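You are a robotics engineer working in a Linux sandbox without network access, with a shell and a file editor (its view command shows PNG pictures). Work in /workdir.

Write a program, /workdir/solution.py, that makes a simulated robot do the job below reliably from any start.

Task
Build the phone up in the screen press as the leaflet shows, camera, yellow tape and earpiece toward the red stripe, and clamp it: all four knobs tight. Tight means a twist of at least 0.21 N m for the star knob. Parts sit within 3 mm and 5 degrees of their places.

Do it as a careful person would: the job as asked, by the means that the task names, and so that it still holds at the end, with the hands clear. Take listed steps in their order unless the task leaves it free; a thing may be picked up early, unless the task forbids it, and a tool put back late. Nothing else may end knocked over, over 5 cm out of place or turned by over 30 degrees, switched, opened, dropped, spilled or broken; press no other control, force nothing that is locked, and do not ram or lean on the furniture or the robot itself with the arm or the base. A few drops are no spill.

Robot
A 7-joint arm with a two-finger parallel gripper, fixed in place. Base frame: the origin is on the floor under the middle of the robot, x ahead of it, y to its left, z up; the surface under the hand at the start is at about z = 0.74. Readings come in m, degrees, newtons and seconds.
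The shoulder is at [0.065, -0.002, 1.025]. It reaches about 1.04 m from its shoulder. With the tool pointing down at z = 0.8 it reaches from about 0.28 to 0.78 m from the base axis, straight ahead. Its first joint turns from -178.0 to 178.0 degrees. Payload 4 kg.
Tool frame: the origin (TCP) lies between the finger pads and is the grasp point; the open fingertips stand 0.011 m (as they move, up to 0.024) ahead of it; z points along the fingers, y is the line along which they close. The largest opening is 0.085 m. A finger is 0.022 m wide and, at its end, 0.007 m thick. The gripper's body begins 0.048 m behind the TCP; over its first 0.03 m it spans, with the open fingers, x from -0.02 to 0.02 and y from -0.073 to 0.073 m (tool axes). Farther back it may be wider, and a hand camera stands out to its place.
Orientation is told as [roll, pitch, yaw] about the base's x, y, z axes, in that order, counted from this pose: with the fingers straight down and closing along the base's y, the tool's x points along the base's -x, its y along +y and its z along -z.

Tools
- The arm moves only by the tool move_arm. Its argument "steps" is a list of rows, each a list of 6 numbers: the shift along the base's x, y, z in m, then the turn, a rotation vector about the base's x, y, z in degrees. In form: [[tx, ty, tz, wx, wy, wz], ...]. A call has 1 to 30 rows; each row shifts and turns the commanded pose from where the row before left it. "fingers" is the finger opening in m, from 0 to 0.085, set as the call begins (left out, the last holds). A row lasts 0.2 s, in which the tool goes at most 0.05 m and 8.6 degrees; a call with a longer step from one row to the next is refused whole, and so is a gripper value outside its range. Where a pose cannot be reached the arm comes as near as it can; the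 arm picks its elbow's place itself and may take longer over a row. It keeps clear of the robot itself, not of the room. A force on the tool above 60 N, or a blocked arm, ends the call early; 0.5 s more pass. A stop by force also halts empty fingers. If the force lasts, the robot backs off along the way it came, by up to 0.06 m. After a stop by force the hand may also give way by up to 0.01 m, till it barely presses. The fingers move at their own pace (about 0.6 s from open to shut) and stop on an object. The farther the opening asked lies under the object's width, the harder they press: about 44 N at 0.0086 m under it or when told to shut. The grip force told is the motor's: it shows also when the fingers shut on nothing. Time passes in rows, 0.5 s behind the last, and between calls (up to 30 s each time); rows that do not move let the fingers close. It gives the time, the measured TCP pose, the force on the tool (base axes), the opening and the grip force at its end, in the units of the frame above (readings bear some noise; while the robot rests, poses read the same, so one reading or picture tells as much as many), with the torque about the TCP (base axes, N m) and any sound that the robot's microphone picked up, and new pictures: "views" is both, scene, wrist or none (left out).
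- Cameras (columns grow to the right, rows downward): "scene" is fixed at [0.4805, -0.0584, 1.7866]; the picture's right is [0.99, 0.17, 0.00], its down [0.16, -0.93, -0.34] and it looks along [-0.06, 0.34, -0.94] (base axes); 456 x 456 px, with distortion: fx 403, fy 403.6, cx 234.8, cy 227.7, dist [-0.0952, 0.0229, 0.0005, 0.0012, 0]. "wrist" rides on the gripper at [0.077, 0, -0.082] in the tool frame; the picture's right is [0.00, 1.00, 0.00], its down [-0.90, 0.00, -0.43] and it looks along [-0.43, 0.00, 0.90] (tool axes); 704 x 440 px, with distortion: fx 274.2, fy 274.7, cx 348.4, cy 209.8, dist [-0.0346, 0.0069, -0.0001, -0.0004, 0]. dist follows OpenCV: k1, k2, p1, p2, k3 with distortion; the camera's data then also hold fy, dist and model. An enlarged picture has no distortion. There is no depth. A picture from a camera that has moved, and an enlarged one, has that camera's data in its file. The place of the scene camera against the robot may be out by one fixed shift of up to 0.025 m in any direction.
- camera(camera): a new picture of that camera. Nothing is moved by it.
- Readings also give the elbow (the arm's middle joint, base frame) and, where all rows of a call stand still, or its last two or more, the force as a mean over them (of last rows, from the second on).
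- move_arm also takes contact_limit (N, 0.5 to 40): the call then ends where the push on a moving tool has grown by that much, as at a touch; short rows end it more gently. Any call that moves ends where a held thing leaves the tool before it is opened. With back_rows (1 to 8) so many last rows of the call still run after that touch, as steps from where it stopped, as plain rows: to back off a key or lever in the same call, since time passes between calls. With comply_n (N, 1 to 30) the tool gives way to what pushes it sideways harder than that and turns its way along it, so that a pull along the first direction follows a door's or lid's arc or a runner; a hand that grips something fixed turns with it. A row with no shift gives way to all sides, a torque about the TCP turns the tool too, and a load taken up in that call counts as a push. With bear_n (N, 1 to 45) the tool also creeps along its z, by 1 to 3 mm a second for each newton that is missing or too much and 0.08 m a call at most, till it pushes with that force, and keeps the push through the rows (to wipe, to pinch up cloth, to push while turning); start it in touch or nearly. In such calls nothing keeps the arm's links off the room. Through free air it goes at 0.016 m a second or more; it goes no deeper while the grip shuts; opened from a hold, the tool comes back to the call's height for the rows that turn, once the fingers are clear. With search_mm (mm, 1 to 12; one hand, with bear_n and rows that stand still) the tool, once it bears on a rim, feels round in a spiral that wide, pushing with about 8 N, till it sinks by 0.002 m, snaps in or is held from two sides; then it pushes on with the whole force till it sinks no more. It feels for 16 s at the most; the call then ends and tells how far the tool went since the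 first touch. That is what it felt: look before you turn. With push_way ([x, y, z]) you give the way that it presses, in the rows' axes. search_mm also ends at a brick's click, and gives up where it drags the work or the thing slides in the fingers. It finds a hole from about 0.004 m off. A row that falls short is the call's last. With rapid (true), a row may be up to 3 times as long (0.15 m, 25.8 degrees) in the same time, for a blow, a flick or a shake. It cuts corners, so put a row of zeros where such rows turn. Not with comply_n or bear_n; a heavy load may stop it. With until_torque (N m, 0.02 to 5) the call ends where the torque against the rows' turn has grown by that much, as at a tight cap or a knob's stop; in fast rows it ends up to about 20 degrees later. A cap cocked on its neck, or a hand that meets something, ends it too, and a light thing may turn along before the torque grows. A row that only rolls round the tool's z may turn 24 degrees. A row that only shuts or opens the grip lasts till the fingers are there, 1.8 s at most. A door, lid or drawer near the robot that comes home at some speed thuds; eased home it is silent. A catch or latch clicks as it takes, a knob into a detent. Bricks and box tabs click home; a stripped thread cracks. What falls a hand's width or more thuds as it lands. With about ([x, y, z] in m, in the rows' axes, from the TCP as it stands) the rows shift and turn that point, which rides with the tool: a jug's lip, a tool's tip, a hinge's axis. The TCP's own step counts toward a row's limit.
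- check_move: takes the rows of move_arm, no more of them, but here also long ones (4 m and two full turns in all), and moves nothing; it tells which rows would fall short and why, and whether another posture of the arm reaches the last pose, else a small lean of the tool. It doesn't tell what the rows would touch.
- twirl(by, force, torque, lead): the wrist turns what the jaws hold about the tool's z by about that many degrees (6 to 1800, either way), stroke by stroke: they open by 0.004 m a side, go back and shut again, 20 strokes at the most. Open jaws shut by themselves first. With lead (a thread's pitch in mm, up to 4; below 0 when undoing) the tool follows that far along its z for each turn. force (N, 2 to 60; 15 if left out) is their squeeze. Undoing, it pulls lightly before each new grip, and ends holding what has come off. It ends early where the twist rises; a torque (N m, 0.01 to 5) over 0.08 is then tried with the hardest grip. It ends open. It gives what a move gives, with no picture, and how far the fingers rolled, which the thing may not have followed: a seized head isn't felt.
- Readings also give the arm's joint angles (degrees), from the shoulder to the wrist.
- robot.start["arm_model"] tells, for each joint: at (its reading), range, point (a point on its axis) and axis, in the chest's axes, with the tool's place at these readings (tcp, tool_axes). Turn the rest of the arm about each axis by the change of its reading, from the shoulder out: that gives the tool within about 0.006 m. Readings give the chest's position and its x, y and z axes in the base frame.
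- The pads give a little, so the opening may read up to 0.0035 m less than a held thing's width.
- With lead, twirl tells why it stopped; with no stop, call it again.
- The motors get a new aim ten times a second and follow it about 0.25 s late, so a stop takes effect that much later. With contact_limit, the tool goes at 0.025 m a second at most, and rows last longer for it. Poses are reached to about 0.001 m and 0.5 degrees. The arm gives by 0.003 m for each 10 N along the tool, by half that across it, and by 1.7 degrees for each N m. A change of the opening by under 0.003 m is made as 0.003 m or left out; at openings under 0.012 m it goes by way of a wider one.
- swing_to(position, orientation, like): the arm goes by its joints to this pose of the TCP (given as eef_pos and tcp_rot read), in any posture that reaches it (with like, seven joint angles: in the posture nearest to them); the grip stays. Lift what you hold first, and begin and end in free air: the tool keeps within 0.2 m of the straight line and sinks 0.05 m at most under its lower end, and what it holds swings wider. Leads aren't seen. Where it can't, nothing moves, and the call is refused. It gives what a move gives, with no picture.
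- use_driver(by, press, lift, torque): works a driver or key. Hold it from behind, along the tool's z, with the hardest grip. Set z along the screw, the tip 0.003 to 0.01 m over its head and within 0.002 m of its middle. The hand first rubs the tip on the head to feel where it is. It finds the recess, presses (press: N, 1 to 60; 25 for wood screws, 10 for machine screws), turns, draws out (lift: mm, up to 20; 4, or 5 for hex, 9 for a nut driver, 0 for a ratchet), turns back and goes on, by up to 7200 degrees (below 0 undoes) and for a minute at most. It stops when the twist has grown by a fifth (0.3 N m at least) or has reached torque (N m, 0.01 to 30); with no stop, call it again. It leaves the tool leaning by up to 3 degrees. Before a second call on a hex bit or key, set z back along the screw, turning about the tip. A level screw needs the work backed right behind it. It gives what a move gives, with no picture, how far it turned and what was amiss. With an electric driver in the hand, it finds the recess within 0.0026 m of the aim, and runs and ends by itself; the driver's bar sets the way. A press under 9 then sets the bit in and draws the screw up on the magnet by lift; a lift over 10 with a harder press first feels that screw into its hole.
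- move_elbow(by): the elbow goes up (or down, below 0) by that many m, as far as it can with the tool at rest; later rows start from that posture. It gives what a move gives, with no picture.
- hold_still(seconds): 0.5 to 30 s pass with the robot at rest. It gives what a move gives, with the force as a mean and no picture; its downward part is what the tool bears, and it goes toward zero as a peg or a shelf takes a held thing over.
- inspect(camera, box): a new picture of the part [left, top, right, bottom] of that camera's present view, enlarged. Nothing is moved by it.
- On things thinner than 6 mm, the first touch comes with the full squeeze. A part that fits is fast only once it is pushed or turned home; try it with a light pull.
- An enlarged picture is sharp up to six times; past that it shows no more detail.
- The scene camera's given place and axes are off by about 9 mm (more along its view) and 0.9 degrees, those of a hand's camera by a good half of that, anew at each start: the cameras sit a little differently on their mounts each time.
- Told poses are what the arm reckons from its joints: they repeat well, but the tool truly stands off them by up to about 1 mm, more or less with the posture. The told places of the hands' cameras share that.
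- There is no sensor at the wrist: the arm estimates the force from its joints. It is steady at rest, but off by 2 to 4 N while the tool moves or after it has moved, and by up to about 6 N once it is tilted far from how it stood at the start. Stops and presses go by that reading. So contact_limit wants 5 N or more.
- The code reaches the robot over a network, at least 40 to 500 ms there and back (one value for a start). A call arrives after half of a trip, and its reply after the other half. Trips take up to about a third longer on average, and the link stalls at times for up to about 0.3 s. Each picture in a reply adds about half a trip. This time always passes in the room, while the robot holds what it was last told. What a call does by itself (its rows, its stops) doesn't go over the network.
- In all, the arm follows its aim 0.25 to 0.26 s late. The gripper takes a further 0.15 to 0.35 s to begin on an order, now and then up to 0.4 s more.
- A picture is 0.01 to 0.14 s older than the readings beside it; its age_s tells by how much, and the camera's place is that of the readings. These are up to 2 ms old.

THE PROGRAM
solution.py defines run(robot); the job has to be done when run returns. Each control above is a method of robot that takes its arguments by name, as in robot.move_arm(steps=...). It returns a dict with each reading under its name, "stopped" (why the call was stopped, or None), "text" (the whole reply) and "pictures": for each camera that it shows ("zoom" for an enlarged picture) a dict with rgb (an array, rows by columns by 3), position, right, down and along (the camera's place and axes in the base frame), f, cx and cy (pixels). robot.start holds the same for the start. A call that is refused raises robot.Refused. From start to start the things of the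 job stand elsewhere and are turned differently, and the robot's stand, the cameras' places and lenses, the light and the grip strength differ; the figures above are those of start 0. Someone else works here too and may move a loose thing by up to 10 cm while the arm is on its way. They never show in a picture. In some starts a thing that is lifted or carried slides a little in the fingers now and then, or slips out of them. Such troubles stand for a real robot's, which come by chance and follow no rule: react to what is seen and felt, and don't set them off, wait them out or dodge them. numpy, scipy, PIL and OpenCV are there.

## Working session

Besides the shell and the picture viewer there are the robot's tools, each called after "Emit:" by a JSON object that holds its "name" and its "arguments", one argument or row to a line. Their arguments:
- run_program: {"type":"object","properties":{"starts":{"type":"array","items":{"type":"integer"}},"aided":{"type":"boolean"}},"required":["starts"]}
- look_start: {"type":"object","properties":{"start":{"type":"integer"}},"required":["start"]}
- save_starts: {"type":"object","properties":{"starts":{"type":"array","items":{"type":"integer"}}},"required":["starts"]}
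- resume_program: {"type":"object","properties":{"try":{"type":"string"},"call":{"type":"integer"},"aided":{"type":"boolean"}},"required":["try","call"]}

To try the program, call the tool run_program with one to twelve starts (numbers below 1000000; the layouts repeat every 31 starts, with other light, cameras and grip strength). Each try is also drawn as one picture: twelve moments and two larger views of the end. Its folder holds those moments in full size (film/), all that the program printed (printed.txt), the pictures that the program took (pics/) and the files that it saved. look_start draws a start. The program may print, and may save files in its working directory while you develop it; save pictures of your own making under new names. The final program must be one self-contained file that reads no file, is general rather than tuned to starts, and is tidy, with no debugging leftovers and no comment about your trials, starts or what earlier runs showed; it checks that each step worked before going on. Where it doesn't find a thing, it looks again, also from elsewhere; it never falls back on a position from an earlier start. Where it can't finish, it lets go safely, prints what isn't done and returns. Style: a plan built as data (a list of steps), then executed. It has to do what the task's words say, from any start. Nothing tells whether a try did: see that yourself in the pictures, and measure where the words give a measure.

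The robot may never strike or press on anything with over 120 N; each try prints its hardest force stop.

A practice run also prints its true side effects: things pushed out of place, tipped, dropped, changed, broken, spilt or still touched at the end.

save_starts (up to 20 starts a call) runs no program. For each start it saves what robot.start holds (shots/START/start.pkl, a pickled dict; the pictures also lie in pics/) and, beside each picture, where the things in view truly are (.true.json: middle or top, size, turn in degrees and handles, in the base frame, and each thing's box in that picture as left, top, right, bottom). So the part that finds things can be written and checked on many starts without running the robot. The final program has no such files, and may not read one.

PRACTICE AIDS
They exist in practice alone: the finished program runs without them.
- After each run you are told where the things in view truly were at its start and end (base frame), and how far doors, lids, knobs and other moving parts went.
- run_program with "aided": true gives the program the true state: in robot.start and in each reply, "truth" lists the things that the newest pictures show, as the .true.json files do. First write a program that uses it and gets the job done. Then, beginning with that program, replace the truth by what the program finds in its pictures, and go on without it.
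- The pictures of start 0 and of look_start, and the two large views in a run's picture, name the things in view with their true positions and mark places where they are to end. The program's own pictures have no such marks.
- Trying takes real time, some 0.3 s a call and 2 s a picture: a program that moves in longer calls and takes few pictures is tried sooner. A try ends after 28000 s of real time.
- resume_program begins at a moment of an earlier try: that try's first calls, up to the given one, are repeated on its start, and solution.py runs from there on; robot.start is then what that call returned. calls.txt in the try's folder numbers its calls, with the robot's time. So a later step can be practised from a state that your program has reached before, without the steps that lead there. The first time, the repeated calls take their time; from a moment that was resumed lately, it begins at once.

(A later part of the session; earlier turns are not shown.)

```bash
cd /workdir && cat src/30_models.py src/40_hand.py; cat dev/off.py dev/rec.py dev/t4.py; ls runs/059_start17
```

```text
# ---------------------------------------------------------------- the things, in mm

CORNERS = ((-1, -1), (1, -1), (1, 1), (-1, 1))
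HOLES = [(65.5 * a, 32.5 * b) for a, b in CORNERS]
STUDS = [(32.0 * a, 47.0 * b) for a, b in CORNERS]
STUD_TOP, PRESS_HEIGHT, WOOD_HEIGHT, REST_HEIGHT = 47.5, 18.0, 8.0, 16.0

# The press has its origin in the middle of its top, and x toward the red stripe.
PRESS = Shape(
    [block(-95, 95, -66, 66, -PRESS_HEIGHT, 0)]
    + [block(x - 10, x + 10, -12, 12, -PRESS_HEIGHT, -9) for x in (-105, 105)]
    + [cylinder(x, y, 4, 0, STUD_TOP - 1, n=12) for x, y in STUDS],
    [Mark(rect(x - 3.2, x + 3.2, y - 3.2, y + 3.2, 0), 'dark') for x, y in HOLES]
    + [Mark(rect(79, 91, -62, 62, 0.1), 'red'), Mark(rect(-95, 95, -66, 66, 0), 'any')]
    + [Mark(circle(x, y, 3.1, STUD_TOP, 16), 'any') for x, y in STUDS],
    pitch=2 * MM,
    pattern=[('red', 82, 88, -56, 56), ('plain', -88, 72, -58, 58), ('plain', 99, 110, -6, 6),
             ('ground', -88, 88, 74, 80), ('ground', -88, 88, -80, -74), ('ground', 101, 106, 20, 60)])

# The tray, the rack and the leaflet have their origin on the table.
_RIM = [('table', -130, 130, 144, 148), ('table', -130, 130, -148, -144), ('table', 144, 148, -130, 130),
        ('table', -148, -144, -130, 130), ('wood', -130, 130, 134, 136), ('wood', -130, 130, -136, -134),
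        ('wood', 134, 136, -130, 130), ('wood', -136, -134, -130, 130)]
TRAY = Shape([block(-140, 140, -140, 140, 0, WOOD_HEIGHT, 'red')]
             + [block(x - 5, x + 5, y - 23, y + 23, 0, REST_HEIGHT) for x in (18, 106) for y in (-89, 2, 93)]
             + [block(-96, -72, y - 4, y + 4, 0, REST_HEIGHT) for y in (-70, -46, 40, 64)], pitch=5 * MM,
             pattern=[('wood', -30, -20, -5, 5), ('red', 10, 114, 72, 112), ('black', 25, 99, -16, 20)] + _RIM)
RACK = Shape([block(-140, 140, -140, 140, 0, WOOD_HEIGHT, 'red'), block(-126.5, 126.5, -128, -89.5, 0, 20.5)]
             + [block(-125, -39, y - 7, y + 7, 0, REST_HEIGHT) for y in (20, 80)], pitch=5 * MM,
             pattern=[('wood', -5, 5, -5, 5), ('plain', -114, -106, 10, 90), ('plain', -58, -50, 10, 90)] + _RIM)
LEAFLET_LEAN = pose(turn(X, 50))
LEAFLET = Shape([Solid(apply(LEAFLET_LEAN, rect(-212, 212, 0, 340, 1)), rect(-212, 212, 0, 220, 0))],
                [Mark(apply(LEAFLET_LEAN, rect(-210, 210, 0, 335, 1.5)), 'grey', (0, 1, 3))], pitch=6 * MM,
                pattern=[('white', -10, 10, 5, 10), ('white', -200, -100, 5, 10), ('white', 100, 200, 5, 10),
                         ('ground', -200, -100, -12, -6), ('ground', 100, 200, -12, -6),
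                         ('ground', -226, -218, 0, 8), ('ground', 218, 226, 0, 8)])


def _stop_arm(x0, x1, y0, y1):
    return Solid(rect(x0, x1, y0, y1, 0), rect(x0, x1, y0, y1, 12),
                 rect(x0 + 1.5, x1 - 1.5, y0 + 1.5, y1 - 1.5, 13.5), tint='blue')


# A corner stop has its origin at the root of its peg, and its arms along x and y.
STOP = Shape(
    [_stop_arm(-6, 15, -6, 3), _stop_arm(-6, 3, 1.5, 15),
     Solid(rect(-3, 3, -3, 3, 0), rect(-3, 3, -3, 3, -8.3), rect(-1.8, 1.8, -1.8, 1.8, -9.5), tint='blue')],
    pitch=0.8 * MM)

# The other parts have their origin in the middle of their underside.
HOUSING = Shape(
    [block(-60, 60, -27, 27, 0, 2), block(-59, 59, 25.8, 29, 0, 8), block(-59, 59, -29, -25.8, 0, 8),
     block(58.8, 62, -26, 26, 0, 8), block(-62, -58.8, -26, 26, 0, 8),
     block(16.2, 20.4, -26, 26, 0, 6.5), block(-59, -42, -26, 26, 0, 6.9)],
    [Mark(rounded(62, 29, 4, 8), 'any'), Mark(rect(-58.8, 58.8, -25.8, 25.8, 8), 'any'),
     Mark(rect(-30.05, -21.85, -20, 20, 2.2), 'light'), Mark(rect(-4.05, 4.15, -20, 20, 2.2), 'light'),
     Mark(rect(-57.8, -43.7, -23.1, 23.1, 7.1), 'blue')], pitch=2 * MM,
    pattern=[('blue', -55, -47, -19, 19), ('plain', -38, 55, -20, 20), ('white', -27, -25, -15, 15),
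             ('white', -1, 1, -15, 15)])

BOARD = Shape(
    [block(-18.5, 18.5, -25.1, 25.1, 0.2, 1.3, 'blue'), block(-16.5, 6.6, -22.1, 22.1, 1.3, 4.1),
     block(8, 16.8, 11.5, 20.3, 1.3, 4.4), block(9.3, 15.7, -20.2, -3.9, 1.3, 2.6)],
    [Mark(rect(-16.5, 6.6, -22.1, 22.1, 4.1), '-blue'), Mark(rect(8, 16.8, 11.5, 20.3, 4.4), 'any'),
     Mark(rect(9.3, 15.7, -20.2, -3.9, 2.6), 'warm')], pitch=1.2 * MM,
    pattern=[('plain', -13, 3, -18, 18), ('blue', 10, 16, 0, 8), ('ground', 23, 26, -22, 22),
             ('ground', -26, -23, -22, 22), ('ground', -15, 15, 30, 33), ('ground', -15, 15, -33, -30)])

BATTERY = Shape(
    [Solid(rect(-28.2, 28.2, -25, 25, 0.2), rect(-28.2, 28.2, -25, 25, 4.2),
           rect(-27.8, 27.8, -24.6, 24.6, 4.55), tint='any')],
    [Mark(rect(-26.3, 19.1, -23.1, 23.1, 4.6), 'any', (0, 2, 3)),
     Mark(rect(19.1, 27.9, -24.5, 24.5, 4.6), 'yellow')],
    pattern=[('yellow', 22, 25, -20, 20), ('white', -23, 15, -20, 20), ('plain', -23, -20, -20, 20)])

SCREEN = Shape(
    [Solid(rounded(62, 29, 4, 0), rounded(62, 29, 4, 3.2), tint='any')],
    [Mark(rect(-44.3, 44.1, -24.1, 24.1, 3.3), 'dark'), Mark(rect(50.9, 53.1, -7.4, 7.4, 3.3), 'dark'),
     Mark(rect(-55.3, -49.9, -7.6, 7.6, 3.3), 'dark'), Mark(circle(52.4, 14.4, 1.7, 3.3, 16), 'dark')],
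    pitch=2 * MM,
    pattern=[('black', -40, 40, -20, 20), ('white', 48, 59, -25, -12), ('white', 48, 59, 18, 25),
             ('white', -59, -48, -25, -12), ('white', -59, -48, 12, 25)])

PAD = Shape([block(-62, 62, -29, 29, 0, 8.8, 'red')], pitch=2 * MM,
            pattern=[('red', -40, 40, -24, 24), ('red', 50, 58, -25, 25), ('red', -58, -50, -25, 25)])
SQUASHED_PAD = Shape([block(-62, 62, -27.5, 27.5, 0, 8.8, 'red')], pitch=2 * MM)

BAR = Shape(
    [block(-10, 10, -60, 60, 0, 10, 'any')],
    [Mark(rect(-10, 10, -60, 60, 10), 'any')] + [Mark(circle(0, y, 4.8, 10), 'any') for y in (-47, 47)],
    pattern=[('plain', -6, 6, -38, 38), ('plain', -6, 6, 54, 56), ('plain', -6, 6, -56, -54),
             ('ground', 16, 19, -50, 50), ('ground', -19, -16, -50, 50),
             ('ground', -6, 6, 67, 70), ('ground', -6, 6, -70, -67)])

SPACER = Shape(
    [cylinder(0, 0, 9.5, 0, 10, 'yellow')],
    [Mark(circle(0, 0, 4.6, 10), 'any'), Mark(circle(0, 0, 4.6, 0)[::-1], 'any')], pitch=0.8 * MM)


def _star(degrees, z, inset=0.0):
    a = np.radians(degrees)
    radius = 13.2 + 1.47 * np.cos(6 * a) - inset
    return np.c_[radius * np.cos(a), radius * np.sin(a), np.full(len(a), z)] * MM


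def _star_piece(degrees):
    return Solid(_star(degrees, 8.5, 0.5), _star(degrees, 9), _star(degrees, 19.5), _star(degrees, 20, 0.5),
                 tint='dark')


_LOBE = np.array([-25, -12, -6, 0, 6, 12, 25])
KNOB = Shape(
    [_star_piece(np.r_[_LOBE, _LOBE + 180] + k) for k in (0, 60, 120)]
    + [_star_piece(np.r_[25:360:60, 35:360:60]), cylinder(0, 0, 7.4, 0, 8.5, 'yellow', 24)],
    [Mark(circle(0, 0, 7.4, 0)[::-1], 'any'), Mark(_star(np.arange(0, 360, 4), 20, 0.3), 'any')], pitch=0.9 * MM)


# ---------------------------------------------------------------- the hand, and what is in its way

DOWN = np.diag([-1.0, 1.0, -1.0])


def fingertip(opening):
    """How far the fingertips stand ahead of the TCP; they move on an arc as they shut."""
    return np.sqrt(0.0575 ** 2 - (opening / 2 - 0.0057) ** 2) - 0.033


@lru_cache(maxsize=None)
def _hand_solids(opening):
    face, tip = opening / 2, fingertip(opening * MM) / MM
    solids = []
    for side in (-1, 1):
        pad = [(face, tip), (face + 7.5, tip), (face + 7.5, tip - 38), (face, tip - 38)]
        links = [(face, tip - 36), (face + 12, tip - 36), (face + 33, tip - 43), (face + 35, tip - 51),
                 (72, -68), (72, -92), (min(face, 20), -92)]
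        for outline, half in ((pad, 11), (links, 19)):
            solids.append(Solid(np.array([(x, side * y, z) for y, z in outline for x in (-half, half)]) * MM))
    return solids + [block(-20, 20, -40, 40, -92, -48)]


def hand_solids(opening):
    """Finger, links, finger, links and palm, in the tool's frame."""
    return _hand_solids(round(opening / MM * 2) / 2)


WRIST = [Solid(circle(0, 0, 30, -62, 12), circle(0, 0, 44, -80, 12), circle(0, 0, 46, -320, 12)),
         block(40, 104, -26, 26, -118, -68), block(-72, -30, -24, 24, -125, -72),
         block(30, 90, -50, 50, -175, -135)]


def skin(solid, pitch):
    """Points all over a solid's surface."""
    points = []
    for corners in solid.points[ConvexHull(solid.points).simplices]:
        n = int(np.ceil(np.linalg.norm(corners - np.roll(corners, 1, 0), axis=1).max() / pitch))
        shares = np.array([(i, j, n - i - j) for i in range(n + 1) for j in range(n + 1 - i)]) / n
        points.append(shares @ corners)
    points = np.vstack([solid.points] + points)
    keep = np.unique(np.round(points / pitch), axis=0, return_index=True)[1]
    return np.vstack([solid.points, points[keep]])


@lru_cache(maxsize=None)
def _hand_skin(opening):
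    pitches = [3 * MM, 7 * MM, 3 * MM, 7 * MM, 9 * MM]
    return np.vstack([skin(s, p) for s, p in zip(_hand_solids(opening), pitches)]
                     + [skin(s, 14 * MM) for s in WRIST])


def hand_skin(opening):
    return _hand_skin(round(opening / MM))


@lru_cache(maxsize=None)
def part_skin(shape):
    return np.vstack([skin(solid, 3 * MM) for solid in shape.solids])


@dataclass
class Box:
    """An obstacle: a box about a pose, its upright edges rounded by `radius`."""
    T: np.ndarray
    half: np.ndarray
    radius: float = 0.0

    def distance(self, points):
        over = np.abs((points - self.T[:3, 3]) @ self.T[:3, :3]) - self.half
        a, b = over[:, 0] + self.radius, over[:, 1] + self.radius
        side = np.hypot(np.maximum(a, 0), np.maximum(b, 0)) + np.minimum(np.maximum(a, b), 0) - self.radius
        up = over[:, 2]
        return np.hypot(np.maximum(side, 0), np.maximum(up, 0)) + np.minimum(np.maximum(side, up), 0)


def boxes(solids, T):
    """Obstacles for solids at a pose."""
    result = []
    for solid in solids:
        low, high = solid.points.min(0), solid.points.max(0)
        half = (high - low) / 2
        widest = np.linalg.norm(solid.points[:, :2] - (low + high)[:2] / 2, axis=1).max()
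        radius = half[:2].min() if widest < 1.05 * half[:2].max() and half[:2].min() > 0.8 * widest else 0.0
        result.append(Box(T @ pose(p=(low + high) / 2), half, radius))
    return result


def clearance(points, obstacles, enough=0.02):
    """The least distance from the points to the obstacles, up to `enough`."""
    low, high, least = points.min(0), points.max(0), enough
    for box in obstacles:
        span = np.abs(box.T[:3, :3]) @ box.half + max(least, 0)
        a, b = box.T[:3, 3] - span, box.T[:3, 3] + span
        if (a < high).all() and (b > low).all():
            near = points[points[:, 2] < b[2]]
            least = min(least, box.distance(near).min())
    return least


import sys,time; sys.path.insert(0,'/workdir/dev')
from viz import *
S=load('89'); np.set_printoptions(suppress=True,precision=1,linewidth=170)
nm=lambda sh:[n for n in dir(S) if getattr(S,n) is sh][0]
def get(r): return run_of(sorted(glob.glob('/workdir/runs/%s*'%r))[0])
class Rob:
    def __init__(s,start): s.start=start
def worker(L,E,k):
    w=S.Worker(Rob(E['start'])); b=bench_of(S,L[k]['bench']); b.shoulder=w.bench.shoulder; b.spots=E['bench']['spots']; w.bench=b
    a=w.arm; a.mount,a.offset,a.camera=E['mount'],E['offset'],E['camera']
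    return w
def at_call(w,E,c):
    o=[r for r in E['reads'] if r[0]<=c][-1][3]; w.arm.note(dict(o,stopped=None)); w.arm.aim=w.arm.T
def show(T): return '%s yaw %.1f tilt %.1f'%(np.round(T[:3,3]*1000,1),S.heading(T[:3,0]),S.angle(T[:3,2],S.Z))
def step_of(sh): return [s for s in S.PLAN if getattr(s,'shape',None) is sh][0]
import pickle,time as _time,os as _os
LOG=[]
TAG=['']
NAMES={id(v):k for k,v in list(globals().items()) if isinstance(v,Shape)}
np.set_printoptions(suppress=True,precision=2,linewidth=170)
def show(T): return '%s yaw %.1f tilt %.1f'%(np.round(T[:3,3]*1000,1),heading(T[:3,0]),angle(T[:3,2],Z))
def sd(A,B):
    d=difference(inv(B)@A,np.eye(4)); return '%s %s'%(np.round(d[:3]*1000,2),np.round(np.degrees(d[3:]),1))
def dump_bench(b):
    th=lambda t:(NAMES[id(t.shape)],t.T,t.measured)
    return dict(level=b.level,outline=b.outline,fixtures={NAMES[id(k)]:v for k,v in b.fixtures.items()},loose=[th(t) for t in b.loose],built=[th(t) for t in b.built],spots=b.spots)
def save(**extra):
    pickle.dump(LOG,open('log.pkl','wb')); pickle.dump(dict(extra,reads=READS,start=W[0].arm.robot.start),open('extra.pkl','wb'))
W=[None]
_view=Arm.view
def _logged(self,picture):
    v=_view(self,picture); w=W[0]; ok,enc=cv2.imencode('.png',picture['rgb'])
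    LOG.append(dict(pic=dict(picture,rgb=None),png=enc,T=self.T,opening=self.opening,mount=self.mount,tag=TAG[0],t=self.reading['t'],call=CALLS[0],
                    bench=w and dict(dump_bench(w.bench),spots=None),held=w and w.held and (NAMES[id(w.held.shape)],w.held.T)))
    v.n=len(LOG)-1; return v
Arm.view=_logged
CALLS=[0]
READS=[]
class Spy:
    def __init__(s,r): s.r=r; s.start=r.start; s.Refused=r.Refused; s.truth=None
    def __getattr__(s,n):
        def call(**k):
            try: o=getattr(s.r,n)(**k)
            except s.Refused as e: print('   REFUSED',n,e); raise
            finally: CALLS[0]+=1
            READS.append((CALLS[0],n,k,{a:b for a,b in o.items() if a!='pictures'}))
            if o.get('truth'): s.truth=o['truth']
            if n=='twirl' or o.get('stopped') or k.get('bear_n') or 'sound' in o:
                print('   #%d'%CALLS[0],n,{a:b for a,b in k.items() if a not in ('steps','position','orientation','like')},'->',o.get('stopped'),np.array(o['eef_pos'])*1e3,'F',o['wrist_force'],'M',o['wrist_torque'],'op %.1f'%(o['opening']*1e3),o.get('sound',''),{a:b for a,b in o.items() if a in ('fingers rolled','strokes')} or '')
            return o
        return call
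def _wrap(cls,name,after=None):
    f=getattr(cls,name)
    def g(self,*a,**k):
        old=TAG[0]; TAG[0]=name; pre=(W[0].held.T.copy() if W[0].held else None)
        try: r=f(self,*a,**k)
        finally: TAG[0]=old
        if after: print(' %s #%d p%d'%(name,CALLS[0],len(LOG)-1),after(self,a,r,pre))
        return r
    setattr(cls,name,g)
LAST=[None]
_fit=fit
def fit(*a,**k):
    LAST[0]=_fit(*a,**k); return LAST[0]
def _nm(t): return NAMES[id(t.shape)]
_wrap(Worker,'sweep'); _wrap(Worker,'calibrate',lambda s,a,r,p:show(s.bench.press))
_wrap(Worker,'examine_small',lambda s,a,r,p:'%s %s %s'%(_nm(a[0]),r,show(a[0].T)))
_wrap(Worker,'examine_flat',lambda s,a,r,p:'%s %s %s %.2f'%(_nm(a[0]),r,show(a[0].T),LAST[0].score))
_wrap(Chooser,'choose',lambda s,a,m,p:'none' if not m else 'w%.0f+%.0f %.0f>%.0f %s'%(m.width*1e3,m.play*1e3,angle((s.thing.T@m.grip)[:3,2],-Z),angle((m.goal@m.grip)[:3,2],-Z),'seat' if m.final else 'down '+show(m.goal)))
_wrap(Worker,'pick',lambda s,a,r,p:'op %.1f grip %.0f'%(s.arm.opening*1e3,s.arm.reading['gripper_force']))
def _rg(s,a,r,p):
    d=np.r_[(apply(s.held.T,s.held.shape.middle)-apply(p,s.held.shape.middle))*1e3,np.degrees(difference(s.held.T,p)[3:])]
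    return '%s%.2f %s'%('SLID ' if abs(d[2])>0.8 or abs(d[4])>2 else '',r.score,d)
_wrap(Worker,'regard',_rg)
_wrap(Worker,'sight',lambda s,a,r,p:'%.2f %s'%(LAST[0].score,sd(r,a[0].T)))
_wrap(Worker,'measure',lambda s,a,r,p:'%.2f high %.1f %s'%(r.score,(apply(r.T,a[0].shape.points)[:,2]-apply(a[2],a[0].shape.points)[:,2]).max()*1e3,sd(r.T,a[2])))
_wrap(Worker,'inspect',lambda s,a,r,p:'%s'%r)
_wrap(Worker,'coax',lambda s,a,r,p:''); _wrap(Worker,'dislodge',lambda s,a,r,p:''); _wrap(Worker,'put_back',lambda s,a,r,p:''); _wrap(Worker,'look_after',lambda s,a,r,p:'')
_wrap(Arm,'settle',lambda s,a,r,p:'%.2f'%(s.misses(a[0])*1e3))
_let=Worker.let_go
def _let_go(self,*a,**k):
    print(' let_go #%d'%CALLS[0],show(inv(self.bench.press)@self.arm.T@self.held.T),'F',self.arm.force); return _let(self,*a,**k)
Worker.let_go=_let_go
_wrap(Worker,'lower',lambda s,a,r,p:'short %.1f lag %s F %s'%(r*1e3,(s.arm.T[:3,3]-s.arm.aim[:3,3])*1e3,s.arm.force))


_run=run
_W=Worker.__init__
def _init(self,robot):
    _W(self,robot); W[0]=self
Worker.__init__=_init
def run(robot):
    t0=_time.time()
    try:
        _run(Spy(robot))
    except Exception:
        import traceback; print('CRASH',traceback.format_exc())
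    finally:
        w=W[0]
        print('t',w.arm.reading['t'],'real',_time.time()-t0,'cpu',_time.process_time())
        save(bench=dump_bench(w.bench),mount=w.arm.mount,offset=w.arm.offset,camera=w.arm.camera)
        print('\n'*3000)
calls.txt
extra.pkl
film
film.png
log.pkl
pics
printed.txt
solution.py
```

```bash
cd /workdir && grep -v '^$' runs/059_start17/printed.txt | awk '/done: pressure pad/{f=1} f' | cut -c1-220 | head -80
```

```text
done: pressure pad
 examine_flat #533 p156 BAR True [483.  260.2 756.6] yaw -45.0 tilt 0.0 0.96
 choose #533 p156 w20+12 0>0 seat
 regard #544 p158 0.96 [ 0.33  0.14  0.   -0.    0.04  0.06]
 pick #546 p158 op 20.0 grip 27
   #547 swing_to {} -> the held thing left the tool; the commanded pose is now the measured one [368.  333.  843.7] F [0.3, -1.0, -0.4] M [-0.07, -0.11, -0.13] op 11.3  
 let_go #547 [44.8  5.8 62.2] yaw 0.0 tilt 0.2 F [ 0.3 -1.  -0.4]
 sight #552 p159 0.71 [ 0.13 -0.01 -0.01] [ 0. -0. -0.]
 sight #558 p161 0.83 [0.22 0.15 0.08] [-0. -0. -0.]
 measure #559 p162 0.07 high 0.2 [ 1.38  0.7  -0.4 ] [-0.5  0.3  0.1]
 sight #562 p163 0.72 [ 0.37  0.21 -0.04] [ 0. -0. -0.]
 measure #563 p164 0.09 high -0.5 [-0.75 -2.01 -1.44] [-0.9  0.1  0. ]
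 sight #566 p165 0.74 [-0.12  0.14 -0.07] [-0. -0. -0.]
 measure #567 p166 0.09 high -0.8 [-1.25 -1.96 -1.25] [-0.3 -0.8 -0. ]
 inspect #567 p166 None
 look_after #567 p166 
clamp bars: the part does not sit in its seat; trying again
 examine_flat #592 p175 BAR False [355.5 337.9 778.7] yaw -45.0 tilt 0.0 0.27
 examine_flat #599 p178 BAR True [522.2 220.7 756.6] yaw 135.0 tilt 0.0 0.88
 choose #599 p178 w20+12 0>0 seat
 regard #610 p180 0.92 [-0.3   0.17  0.    0.    0.01  0.03]
 pick #612 p180 op 20.0 grip 30
 regard #616 p181 SLID 0.94 [-0.06  0.09  3.27 -0.01 -0.25  0.08]
 sight #617 p182 0.70 [ 0.22 -0.06 -0.09] [ 0. -0. -0.]
 settle #618 p182 0.20
 regard #619 p183 0.95 [-0.05  0.   -0.   -0.   -0.   -0.02]
 sight #620 p184 0.68 [ 0.15 -0.09 -0.03] [ 0. -0. -0.]
 lower #633 p184 short -0.5 lag [0.31 0.46 1.11] F [ 1.7  0.6 -0.6]
 regard #635 p185 0.91 [-0.09 -0.02  0.   -0.    0.02 -0.01]
 let_go #635 [31.7  0.2 19.5] yaw 0.0 tilt 0.1 F [ 1.6  0.5 -0.5]
 sight #640 p186 0.69 [ 0.3  -0.15 -0.1 ] [ 0. -0. -0.]
 sight #646 p188 0.73 [ 0.11  0.12 -0.12] [-0. -0. -0.]
 measure #647 p189 0.93 high -0.2 [-0.75  0.51 -0.41] [-0.1  0.8  0.1]
 inspect #647 p189 True
 examine_flat #678 p200 BAR True [415.3 122.8 740.6] yaw -135.1 tilt 0.0 0.53
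 choose #678 p200 none
clamp bars: the hand has no room at the part; trying again
 examine_flat #685 p203 BAR True [418.3 117.1 745.3] yaw -135.2 tilt 8.4 0.00
 choose #685 p203 none
clamp bars: the hand has no room at the part; trying again
 examine_flat #692 p206 BAR True [448.5  87.9 741.1] yaw -135.4 tilt 2.2 0.46
 choose #692 p206 none
clamp bars: the hand has no room at the part; trying again
 examine_flat #699 p209 BAR True [418.  119.  744.2] yaw 44.6 tilt 1.7 0.23
 choose #699 p209 none
clamp bars: the hand has no room at the part; trying again
 examine_flat #709 p213 BAR True [411.4 120.5 750.9] yaw -135.0 tilt 4.6 0.51
 choose #709 p213 none
   #714 move_arm {'contact_limit': 5} -> stopped in row 9: the force on the tool changed by as much as was asked; the commanded pose now lies on the row's line, as far along as the tool got [420.8 126.  785.2] F [0.8, -2
   #715 move_arm {'bear_n': 6} -> None [435.4 143.3 773.1] F [-4.6, -2.9, 9.4] M [-0.04, -0.29, 0.02] op 0.0  
 look_after #716 p213 
 dislodge #716 p213 
 examine_flat #728 p217 BAR True [406.  129.  739.8] yaw -135.1 tilt 3.3 0.35
 choose #728 p217 none
clamp bars: the hand has no room at the part; trying again
 examine_flat #735 p220 BAR True [401.2 127.9 737.8] yaw -132.6 tilt 12.7 0.13
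 choose #735 p220 none
clamp bars: the hand has no room at the part; trying again
 examine_flat #745 p224 BAR True [395.6 133.  737.4] yaw -132.4 tilt 12.3 0.00
 choose #745 p224 none
clamp bars: the hand has no room at the part; trying again
 examine_flat #752 p227 BAR True [394.5 131.4 737.5] yaw -133.0 tilt 12.3 0.76
 choose #752 p227 none
clamp bars: the hand has no room at the part; trying again
 examine_flat #759 p230 BAR True [394.9 126.4 737.7] yaw -133.4 tilt 12.3 1.00
 choose #759 p230 none
clamp bars: the hand has no room at the part; trying again
 examine_flat #766 p233 BAR True [402.8 129.3 751.1] yaw -135.0 tilt 5.6 0.11
 choose #766 p233 none
   #771 move_arm {'contact_limit': 5} -> stopped in row 10: the force on the tool changed by as much as was asked; the commanded pose now lies on the row's line, as far along as the tool got [407.6 130.2 785.2] F [-0.6, 
   #772 move_arm {'bear_n': 6} -> None [426.1 149.  783.6] F [-0.9, -2.7, 7.0] M [0.01, -0.19, 0.0] op 0.0  
 look_after #773 p233 
 dislodge #773 p233 
 examine_flat #785 p237 BAR True [506.8  33.2 751.1] yaw 43.0 tilt 5.2 0.18
 choose #785 p237 none
   #790 move_arm {'contact_limit': 5} -> stopped in row 9: the force on the tool changed by as much as was asked; the commanded pose now lies on the row's line, as far along as the tool got [515.9  36.9 785.5] F [2.3, -1
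   #791 move_arm {'bear_n': 6} -> None [531.7  55.8 773.7] F [-3.4, -3.3, 8.2] M [0.1, -0.38, -0.14] op 0.0  
 look_after #792 p237 
 dislodge #792 p237 
 examine_flat #801 p240 BAR True [509.5  33.3 745.3] yaw 42.9 tilt 0.6 0.28
```

View /workdir/runs/059_start17/film.png

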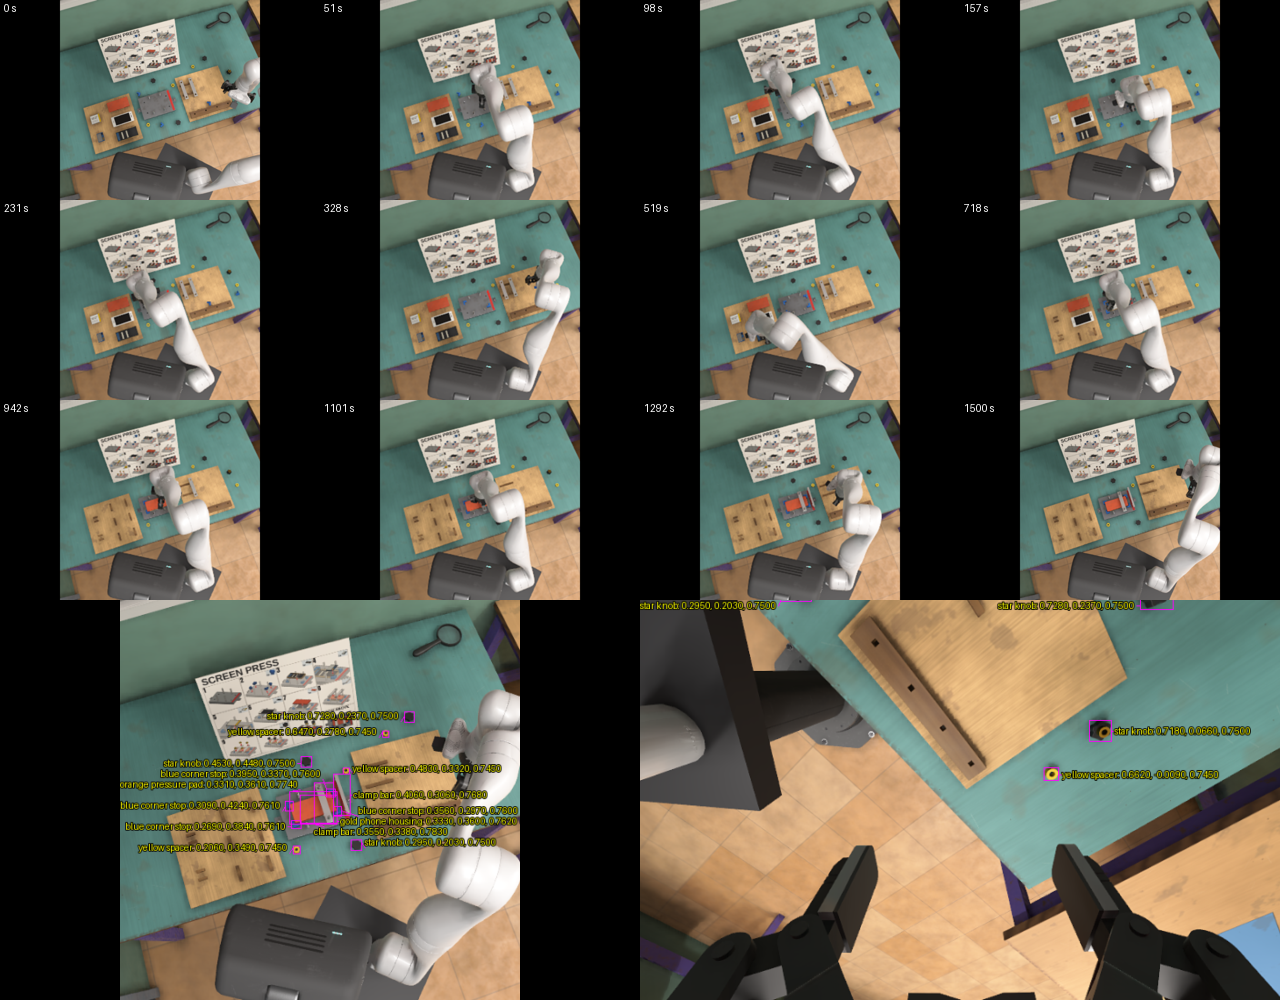

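```bash
cd /workdir && cat dev/r5.py; python3 dev/r5.py 059_start17:167 059_start17:168 059_start17:169 059_start17:171 059_start17:173 059_start17:175 059_start17:198 059_start17:200 2>&1 | tail -3
```

```text
import sys; sys.path.insert(0,'dev')
from viz import *
S=load('89'); np.set_printoptions(suppress=True,precision=2,linewidth=170); ims=[]
for a in sys.argv[1:]:
    r,k=a.split(':'); k=int(k); L,E=run_of(sorted(glob.glob('runs/%s*'%r))[0]); l=L[k]; v=views_of(S,[l])[0]; b=bench_of(S,l['bench'])
    items=[(getattr(S,l['held'][0]),l['T']@l['held'][1])] if l['held'] else []
    im=overlay(S,v,items,b.bodies()); cv2.putText(im,'%s %s #%d'%(a,l['tag'],l['call']),(5,18),0,.6,(255,255,0),2); ims.append(im)
mont(ims,'dev/m.png',3)
```

```bash
cd /workdir && cat src/20_vision.py src/25_chart.py
```

```text
# ---------------------------------------------------------------- pictures

def _ratio(a, b):
    return (a - b) / (a + b + 16)


CHANNELS = {
    'light': lambda r, g, b: np.log(r + g + b + 40) / 3,
    'dark': lambda r, g, b: -np.log(r + g + b + 40) / 3,
    'blue': lambda r, g, b: _ratio(b, 0.75 * g + 0.25 * r),
    'yellow': lambda r, g, b: _ratio(np.minimum(g, 1.2 * r), b),
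    'red': lambda r, g, b: _ratio(r, g),
    'warm': lambda r, g, b: _ratio(r, b),
    'grey': lambda r, g, b: -np.hypot(r - 1.06 * g, b - 0.96 * g) / (r + g + 16),
}


TABLE_HUE, WOOD_HUE, PAD_HUE = (-0.33, -0.09), (0.26, -0.36), (0.8, -0.5)


def white_balance(rgb):
    """Gains for red, green and blue that give the table in a picture its usual hue, log(r / g) and log(b / g)."""
    r, g, b = cv2.split(cv2.GaussianBlur(np.float32(rgb), (0, 0), 1.5) + 6)
    ticks = np.arange(-0.4, 0.41, 0.02)
    counts = np.histogram2d(np.log(r / g).ravel() - TABLE_HUE[0], np.log(b / g).ravel() - TABLE_HUE[1],
                            [np.r_[ticks - 0.01, 0.41]] * 2)[0]
    likely = cv2.GaussianBlur(counts, (0, 0), 1.5) * np.exp(-np.add.outer(ticks ** 2, ticks ** 2) / 0.05)
    red, blue = ticks[np.array(np.unravel_index(likely.argmax(), likely.shape))]
    gains = np.exp([-red, 0, -blue])
    return np.float32(gains / gains.min())


class View:
    """A picture with its camera. `mount` corrects the told camera pose, in the camera's axes."""

    def __init__(self, picture, mount=np.eye(4), gains=np.ones(3, np.float32)):
        self.rgb, self.gains = picture['rgb'], gains
        self.size = np.array(self.rgb.shape[1::-1])
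        axes = np.column_stack([picture['right'], picture['down'], picture['along']])
        self.told = pose(Rotation.from_matrix(axes).as_matrix(), picture['position'])
        self.T = self.told @ mount
        self.f = np.array([picture['f'], picture.get('fy', picture['f'])])
        self.c = np.array([picture['cx'], picture['cy']])
        self.dist = np.array(picture.get('dist', np.zeros(5)), float)
        self.hand, self._cache = [], {}

    @property
    def eye(self):
        return self.T[:3, 3]

    def project(self, points):
        d = (np.asarray(points, float) - self.eye) @ self.T[:3, :3]
        depth = np.maximum(d[..., 2], 1e-4)
        x, y = d[..., 0] / depth, d[..., 1] / depth
        if self.dist.any():
            k1, k2, p1, p2, k3 = self.dist
            r2 = np.minimum(x * x + y * y, 3.0)
            gain = 1 + r2 * (k1 + r2 * (k2 + r2 * k3))
            x, y = (x * gain + 2 * p1 * x * y + p2 * (r2 + 2 * x * x),
                    y * gain + 2 * p2 * x * y + p1 * (r2 + 2 * y * y))
        return np.stack([x, y], -1) * self.f + self.c

    def rays(self, pixels):
        pixels = (np.asarray(pixels, float).reshape(-1, 1, 2) - self.c) / self.f
        xy = cv2.undistortPoints(pixels, np.eye(3), self.dist)[:, 0]
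        return unit(np.c_[xy, np.ones(len(xy))] @ self.T[:3, :3].T)

    def on_level(self, pixels, z):
        rays = self.rays(pixels)
        return self.eye + rays * (z - self.eye[2]) / np.minimum(rays[:, 2:], -1e-3)

    def scale(self, point):
        """Pixels per metre at a point."""
        return self.f[0] / max((point - self.eye) @ self.T[:3, 2], 0.01)

    def shows(self, pixels, border=0):
        return ((pixels >= border) & (pixels <= self.size - 1 - border)).all(-1)

    def smooth(self, blur):
        if ('rgb', blur) not in self._cache:
            self._cache['rgb', blur] = cv2.GaussianBlur(np.minimum(self.rgb * self.gains, 255), (0, 0), blur)
        return self._cache['rgb', blur]

    def channel(self, tint, blur=0.8):
        if (tint, blur) not in self._cache:
            rgb = self.smooth(blur)
            if tint == 'any':
                colour = [CHANNELS[c](*cv2.split(rgb)) for c in ('light', 'red', 'warm')]
                self._cache[tint, blur] = np.dstack(colour)
            else:
                self._cache[tint, blur] = CHANNELS[tint](*cv2.split(rgb))
        return self._cache[tint, blur]

    def sample(self, image, pixels):
        pixels = pixels.astype(np.float32)
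        return cv2.remap(image, pixels[..., 0], pixels[..., 1], cv2.INTER_LINEAR,
                         borderMode=cv2.BORDER_REPLICATE)

    def cover(self, placed, grow=0):
        """The mask of the pixels that placed solids, [(solid, pose), ...], cover."""
        mask = np.zeros(self.rgb.shape[:2], np.uint8)
        for solid, T in placed:
            pixels = np.clip(self.project(apply(T, solid.points)), -5000, 5000)
            cv2.fillConvexPoly(mask, cv2.convexHull(np.int32(np.round(pixels * 8))), 1, shift=3)
        if grow:
            mask = cv2.dilate(mask, np.ones((2 * grow + 1,) * 2, np.uint8))
        return mask > 0


def placed(shape, T):
    return [(solid, T) for solid in shape.solids]


def along_ring(ring, pitch, sides=None):
    """Evenly spread points on a closed ring, and the ring's direction at each."""
    steps = np.roll(ring, -1, 0) - ring
    ends = np.cumsum(np.linalg.norm(steps, axis=1))
    count = max(16, int(ends[-1] / pitch))
    at = (np.arange(count) + 0.5) * ends[-1] / count
    side = np.searchsorted(ends, at)
    if sides is not None:
        at, side = at[np.isin(side, sides)], side[np.isin(side, sides)]
    way = unit(steps[side])
    return ring[side] + steps[side] - way * (ends[side] - at)[:, None], way


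def edges_in_view(shape, T, view, others=()):
    """Visible points on a shape's edges: (points, pixels, outward normals, channels)."""
    eye = apply(inv(T), view.eye)
    points, ways, tints = [], [], []
    for solid in shape.solids:
        if solid.tint:
            pixels = view.project(apply(T, solid.points)).astype(np.float32)
            ring = solid.points[cv2.convexHull(pixels, clockwise=True, returnPoints=False)[:, 0]]
            if len(ring) < 3:
                continue
            p, way = along_ring(ring, shape.pitch)
            outside = p + unit(np.cross(way, eye - p)) * 0.4 * MM
            free = np.ones(len(p), bool)
            for other in shape.solids:
                if other is not solid:
                    reach = 2.0 if other.tint == solid.tint else 1.0
                    free &= ~other.hides(eye, eye + (outside - eye) * reach, 0)
            points.append(p[free]), ways.append(way[free]), tints.append([solid.tint] * free.sum())
    for mark in shape.marks:
        normal = unit(np.cross(mark.ring, np.roll(mark.ring, -1, 0)).sum(0))
        if normal @ unit(eye - mark.ring.mean(0)) > 0.15:
            p, way = along_ring(mark.ring, shape.pitch, mark.sides)
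            free = ~np.any([solid.hides(eye, p) for solid in shape.solids], 0)
            points.append(p[free]), ways.append(way[free]), tints.append([mark.tint] * free.sum())
    if not points:
        return np.zeros((0, 3)), np.zeros((0, 2)), np.zeros((0, 2)), np.zeros(0, str)
    points, ways, tints = np.vstack(points), np.vstack(ways), np.array(sum(tints, []), str)
    world = apply(T, points)
    pixels = view.project(world)
    tangent = view.project(apply(T, points + ways * 0.1 * MM)) - pixels
    keep = view.shows(pixels, 4)
    for solid, where in list(others) + view.hand:
        back = inv(where)
        keep &= ~solid.hides(apply(back, view.eye), apply(back, world), 0.4 * MM)
    normals = unit(np.c_[-tangent[:, 1], tangent[:, 0]])
    return points[keep], pixels[keep], normals[keep], tints[keep]


def find_edges(view, pixels, normals, tints, reach):
    """For each point, the offset (pixels) to the edge along its normal and the edge's contrast."""
    step = max(0.5, reach / 14)
    blur = next((b for b in (0.7, 1.4, 2.8) if b >= step), 5.6)
    span = max(1, int(round(1.3 * blur / step)))
    half = int(np.ceil(reach / step)) + 1
    offsets = np.arange(-half - span, half + span + 1) * step
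    sideways = np.c_[normals[:, 1], -normals[:, 0]] * 1.5 * blur
    line = pixels[:, None] + normals[:, None] * offsets[:, None]
    drop = np.zeros((len(pixels), 2 * half + 1))
    for tint in set(tints):
        some = tints == tint
        image = view.channel(tint.lstrip('-'), blur)
        profile = sum(view.sample(image, line[some] + k * sideways[some, None]) for k in (-1, 0, 1)) / 3
        change = profile[:, :-2 * span] - profile[:, 2 * span:]
        sign = -1 if tint.startswith('-') else 1
        drop[some] = np.linalg.norm(change, axis=2) if tint == 'any' else sign * change
    offsets = offsets[span + 1:-span - 1]
    before, here, after = drop[:, :-2], drop[:, 1:-1], drop[:, 2:]
    peaks = np.where((here >= before) & (here > after), np.maximum(here, 0), 0)
    best = (np.sqrt(peaks) * np.exp(-0.5 * (offsets / reach) ** 2)).argmax(1)
    a, b, c = (v[np.arange(len(best)), best] for v in (before, here, after))
    fine = np.clip(0.5 * (a - c) / np.minimum(a - 2 * b + c, -1e-9), -0.5, 0.5)
    return offsets[best] + fine * step, peaks[np.arange(len(best)), best]


@dataclass
class Matches:
    """Edge points of a shape, each with the line in a picture that it was found on."""
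    view: View
    points: np.ndarray
    normals: np.ndarray
    lines: np.ndarray
    weights: np.ndarray
    scale: float

    def errors(self, T):
        pixels = self.view.project(apply(T, self.points))
        return ((pixels * self.normals).sum(1) - self.lines) / self.scale


def match(shape, T, view, reach, others=()):
    points, pixels, normals, tints = edges_in_view(shape, T, view, others)
    scale = view.scale(apply(T, shape.middle))
    offsets, contrast = np.zeros((2, len(points)))
    if len(points):
        offsets, contrast = find_edges(view, pixels, normals, tints, max(reach * scale, 2.0))
    weights = np.clip((contrast - 0.012) / 0.04, 0, 1)
    return Matches(view, points, normals, (pixels * normals).sum(1) + offsets, weights, scale)


@dataclass
class Fit:
    """A pose, and the share of the edges that bear it out: of all, and of those across the worst direction."""
    T: np.ndarray
    score: float
    worst: float = 0.0

    @property
    def trust(self):
        return min(self.score, 1.6 * self.worst)


def best_of(fits):
    return max(fits, key=lambda result: result.score)


def belief(T, shift, spin, axes=np.eye(3)):
    """A prior: pose T, within so many mm along and so many degrees about each of the axes."""
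    stiff = np.zeros((6, 6))
    stiff[:3, :3] = (axes / (np.array(shift) * MM)).T
    stiff[3:, 3:] = (axes / np.radians(spin)).T
    return T, stiff


def spinning(prior):
    """The same prior, but open to any turn about the pose's own z."""
    T, stiff = prior
    axis = np.r_[0, 0, 0, T[:3, 2]]
    return T, stiff - 0.99 * np.outer(stiff @ axis, axis)


def fit(shape, T, views, reaches=(4, 2, 1, 0.5), prior=None, others=(), slack=0.0):
    """Refine a pose until the shape's edges lie on those in the pictures.

    `reaches` tell how far (mm) edges are looked for, `slack` how far (mm) a camera may stand off.
    """
    centre, stiff = prior or belief(T, (30, 30, 30), (60, 60, 60))
    offsets = np.zeros((len(views), 3))
    known = np.diag(np.r_[np.zeros(6), np.full(offsets.size, (max(slack, 1e-3) * MM) ** -2.0)])
    known[:6, :6] = stiff.T @ stiff
    for reach in np.array(reaches) * MM:
        found = [match(shape, shifted(T, by), view, reach, others) for view, by in zip(views, offsets)]
        weights = np.concatenate([m.weights for m in found])
        source = np.concatenate([np.full(len(m.points), k) for k, m in enumerate(found)])
        pixel = np.array([1 / m.scale for m in found])[source]
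        if weights.sum() < 6:
            return Fit(T, 0.0)

        def errors(T):
            return np.concatenate([m.errors(shifted(T, by)) for m, by in zip(found, offsets)])

        for tolerance in (0.6, 0.35, 0.2, 0.2):
            e = errors(T)
            J = np.column_stack([(errors(nudged(T, d)) - e) / 1e-5 for d in np.eye(6) * 1e-5])
            J = np.hstack([J] + [J[:, :3] * (source == k)[:, None] for k in range(len(views))])
            width = np.maximum(reach * tolerance, 0.6 * pixel)
            w = weights / (1 + (e / width) ** 2) ** 2 / (0.25 * MM + pixel + 0.3 * reach) ** 2
            now = np.r_[difference(T, centre), offsets.ravel()]
            d = -np.linalg.solve(J.T @ (J * w[:, None]) + known, J.T @ (w * e) + known @ now)
            T, offsets = nudged(T, d[:6]), offsets + d[6:].reshape(-1, 3)
    good = (np.abs(errors(T)) < 0.12 * MM + 0.7 * pixel) & (weights > 0.15)
    across, spare = J[:, :3], 3 * np.eye(3)
    shares = np.linalg.solve(across.T @ across + spare, across[good].T @ across[good] + spare * good.mean())
    return Fit(T, good.mean(), np.linalg.eigvals(shares).real.min())


def slide(shape, T, views, spread, others=(), axes=(X, Y)):
    """Shift a pose by up to `spread` mm along two axes, to where its edges meet the most contrast."""
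    step = max(0.8, spread / 12) * MM
    ticks = np.arange(-spread * MM, spread * MM + step / 2, step)
    shifts = np.array(list(product(ticks, ticks))) @ np.array(axes)
    total, count = np.zeros(len(shifts)), 0
    for view in views:
        points, pixels, normals, tints = edges_in_view(shape, T, view, others)
        span = 0.6 * step * view.scale(apply(T, shape.middle))
        blur = next((b for b in (0.7, 1.4, 2.8) if b >= 0.6 * span), 5.6)
        for tint in set(tints):
            some = np.flatnonzero(tints == tint)[::2]
            line = view.project(apply(T, points[some]) + shifts[:, None])
            image = view.channel(tint.lstrip('-'), blur)
            change = view.sample(image, line - normals[some] * span) - view.sample(image, line + normals[some] * span)
            change = np.linalg.norm(change, axis=2) if tint == 'any' else -change if tint[0] == '-' else change
            total += np.sqrt(np.clip((change - 0.008) / 0.06, 0, 1)).sum(1)
            count += len(some)
    return Fit(shifted(T, shifts[total.argmax()]), total.max() / max(count, 1))


def locate(shape, T, views, spread, prior, others=(), yaws=(0,), axes=(X, Y)):
    """Fit a shape that lies within `spread` mm of a pose."""
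    first = best_of(slide(shape, T @ flat(0, 0, 0, yaw), views, spread, others, axes) for yaw in yaws)
    reaches = [reach for reach in (3, 1.5) if reach < spread / 3] + [1.2, 0.7, 0.4]
    return fit(shape, first.T, views, reaches, prior, others, 0.4 if len(views) > 1 else 0)


def hunt(shape, guesses, views, spread, others):
    """Fits of a flat shape that lies near one of many poses, at any tilt: first to one picture, then to all."""
    starts = []
    for result in sorted((slide(shape, T, views[:1], spread, others) for T in guesses), key=lambda f: -f.score):
        if len(starts) < 8 and all(np.greater(apart(result.T, T), (7 * MM, 5)).any() for T in starts):
            starts.append(result.T)
    for T in starts:
        T = fit(shape, T, views[:1], (4, 3, 2, 1), belief(T, (10, 10, 5), (12, 12, 8)), others).T
        ray = unit(views[0].eye - T[:3, 3])
        T = slide(shape, T, views[1:], 15, others, (ray, 0.1 * np.cross(ray, X))).T
        yield fit(shape, T, views, (4, 2.5, 1.5, 1, 0.5), belief(T, (5, 5, 5), (12, 12, 5)), others, 0.4)


PAINTS = ('table', 'wood', 'blue', 'yellow', 'red', 'plain', 'white', 'black', 'dim')


def disc(size):
    return cv2.getStructuringElement(cv2.MORPH_ELLIPSE, (int(size) | 1,) * 2)


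def blown_out(view, blur):
    """Hues, each with the mask of the pixels that are too bright for the camera to show it."""
    raw = cv2.GaussianBlur(np.float32(view.rgb), (0, 0), blur)
    r, g, b = cv2.split(raw * view.gains / view.gains[1])
    return [(TABLE_HUE, (g > 245) & (np.maximum(r, raw[..., 0]) < np.minimum(b, g - 15))),
            (WOOD_HUE, (raw[..., 0] > 250) & (g > 215) & (b > 0.58 * g) & (b < 0.86 * g)),
            (PAD_HUE, (raw[..., 0] > 250) & (r > 1.5 * g) & (b > 0.45 * g))]


@lru_cache(maxsize=4)
def paints(view, blur=0.7):
    """For each pixel, how well it fits each of the PAINTS, from 0 to 1. Dim is darker than all around it."""
    r, g, b = cv2.split(view.smooth(blur) + 6)
    red, blue, light = np.log(r / g), np.log(b / g), np.log(r + g + b)
    for hue, mask in blown_out(view, blur):
        red[mask], blue[mask] = hue

    def above(value, low, high):
        return np.clip((value - low) / (high - low), 0, 1)

    shares = {'blue': above(blue, 0.1, 0.22) * above(-red, 0.0, 0.15),
              'yellow': above(-blue - 2 * red, 0.2, 0.4) * above(red, -0.15, -0.05) * above(-blue, 0.25, 0.4),
              'red': above(red + 0.5 * blue, 0.25, 0.4)}
    rest = 1 - np.maximum.reduce(list(shares.values()))
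    shares['table'] = rest * above(-red, 0.08, 0.18)
    shares['wood'] = rest * above(red - blue, 0.28, 0.42) * above(red, 0.0, 0.1)
    ground = light[np.maximum(shares['table'], shares['wood']) > 0.9]
    light = light - min(np.median(ground if len(ground) > 100 else light), np.log(580))
    shares['black'] = above(-light, 0.55, 0.9) * rest
    shares['plain'] = np.maximum(rest - shares['table'] - shares['wood'], shares['black'])
    shares['white'] = shares['plain'] * above(light, -0.1, 0.2)
    cell = 2 * MM * view.scale(view.on_level([view.size / 2], TABLE_LEVEL)[0])
    coarse = cv2.resize(light, None, fx=1 / cell, fy=1 / cell, interpolation=cv2.INTER_AREA)
    around = cv2.morphologyEx(coarse, cv2.MORPH_CLOSE, disc(25))
    shares['dim'] = shares['plain'] * above(cv2.resize(around, light.shape[::-1]) - light, 0.1, 0.3)
    return np.dstack([shares[name] for name in PAINTS])


class Chart:
    """The paints in some views, laid out as seen from above on the level of `middle`, but for the `screens`."""

    def __init__(self, views, middle, half, cell=2 * MM, screens=()):
        ticks = np.arange(-half, half, cell)
        self.cell, self.points = cell, middle + np.stack(np.meshgrid(ticks, ticks, [0.0]), -1)[:, :, 0]
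        total = np.zeros(self.points.shape[:2] + (len(PAINTS),), np.float32)
        weight = np.zeros(self.points.shape[:2], np.float32)
        for view in views:
            hidden, shares = np.float32(view.cover(view.hand, 5)), paints(view)
            for band in (slice(first, first + 150) for first in range(0, len(ticks), 150)):
                points = self.points[band]
                pixels, rays = view.project(points), unit(points - view.eye)
                seen = view.shows(pixels, 2) & (view.sample(hidden, pixels) == 0) & (rays @ view.T[:3, 2] > 0.4)
                beyond = points + rays * (TABLE_LEVEL - middle[2]) / rays[..., 2:]
                for solid, T in screens:
                    seen[seen] = ~solid.hides(apply(inv(T), view.eye), apply(inv(T), beyond[seen]), 4 * MM)
                w = np.float32(seen * rays[..., 2] ** 20)
                total[band] += np.dstack([view.sample(shares[..., k:k + 4], pixels) for k in (0, 4, 8)]) * w[..., None]
                weight[band] += w
        total /= np.maximum(weight, 1e-9)[..., None]
        self.seen, self.shares = weight > 1e-9, dict(zip(PAINTS, np.moveaxis(total, 2, 0)))
        self.shares['ground'] = np.minimum(self.shares['table'] + self.shares['wood'], 1)

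    def inside(self, T, half_x, half_y):
        """Which cells lie in a rectangle (mm) about a pose."""
        return (np.abs(apply(inv(T), self.points)[..., :2]) < np.array([half_x, half_y]) * MM).all(-1)

    def find(self, pattern, allowed, step=4):
        """The pose that best fits a pattern of (paint, x0, x1, y0, y1) patches, and its score."""
        rows, columns = np.nonzero(allowed & (self.shares[pattern[0][0]] > 0.3))
        if not len(rows):
            return np.eye(4), 0.0
        pad = int(max(np.abs(patch[1:]).max() for patch in pattern) * 1.5 * MM / self.cell) + 2
        width = allowed.shape[1] + 2 * pad
        cells = (rows + pad) * width + columns + pad
        maps = {patch[0]: np.pad(cv2.GaussianBlur(self.shares[patch[0]], (0, 0), 1), pad).ravel()
                for patch in pattern}
        spots = [np.stack(np.meshgrid(np.linspace(x0, x1, int(np.clip((x1 - x0) / 6, 1, 5)) + 1),
                                      np.linspace(y0, y1, int(np.clip((y1 - y0) / 6, 1, 5)) + 1)), -1).reshape(-1, 2)
                 for _, x0, x1, y0, y1 in pattern]
        first = spots[0].mean(0)

        def search(cells, yaws):
            best = 0.0, cells[0], 0.0
            for yaw in yaws:
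                R, score = turn(Z, yaw)[:2, :2], 1.0
                for patch, points in zip(pattern, spots):
                    offsets = np.int64(np.round((points - first) @ R.T * MM / self.cell)) @ [1, width]
                    score = score * (0.1 + 0.9 * maps[patch[0]].take(cells[:, None] + offsets, mode='clip').mean(1))
                best = max(best, (score.max(), cells[score.argmax()], yaw))
            return best

        _, cell, yaw = search(cells[::1 + len(cells) // 3000], np.arange(-180, 180, step))
        near = np.hypot(cells // width - cell // width, cells % width - cell % width) < 10
        score, cell, yaw = search(cells[near], yaw + np.arange(-2 * step, 2 * step, 0.5))
        T = flat(*self.points[cell // width - pad, cell % width - pad], yaw) @ flat(*-first * MM)
        return T, score ** (1 / len(pattern))
```

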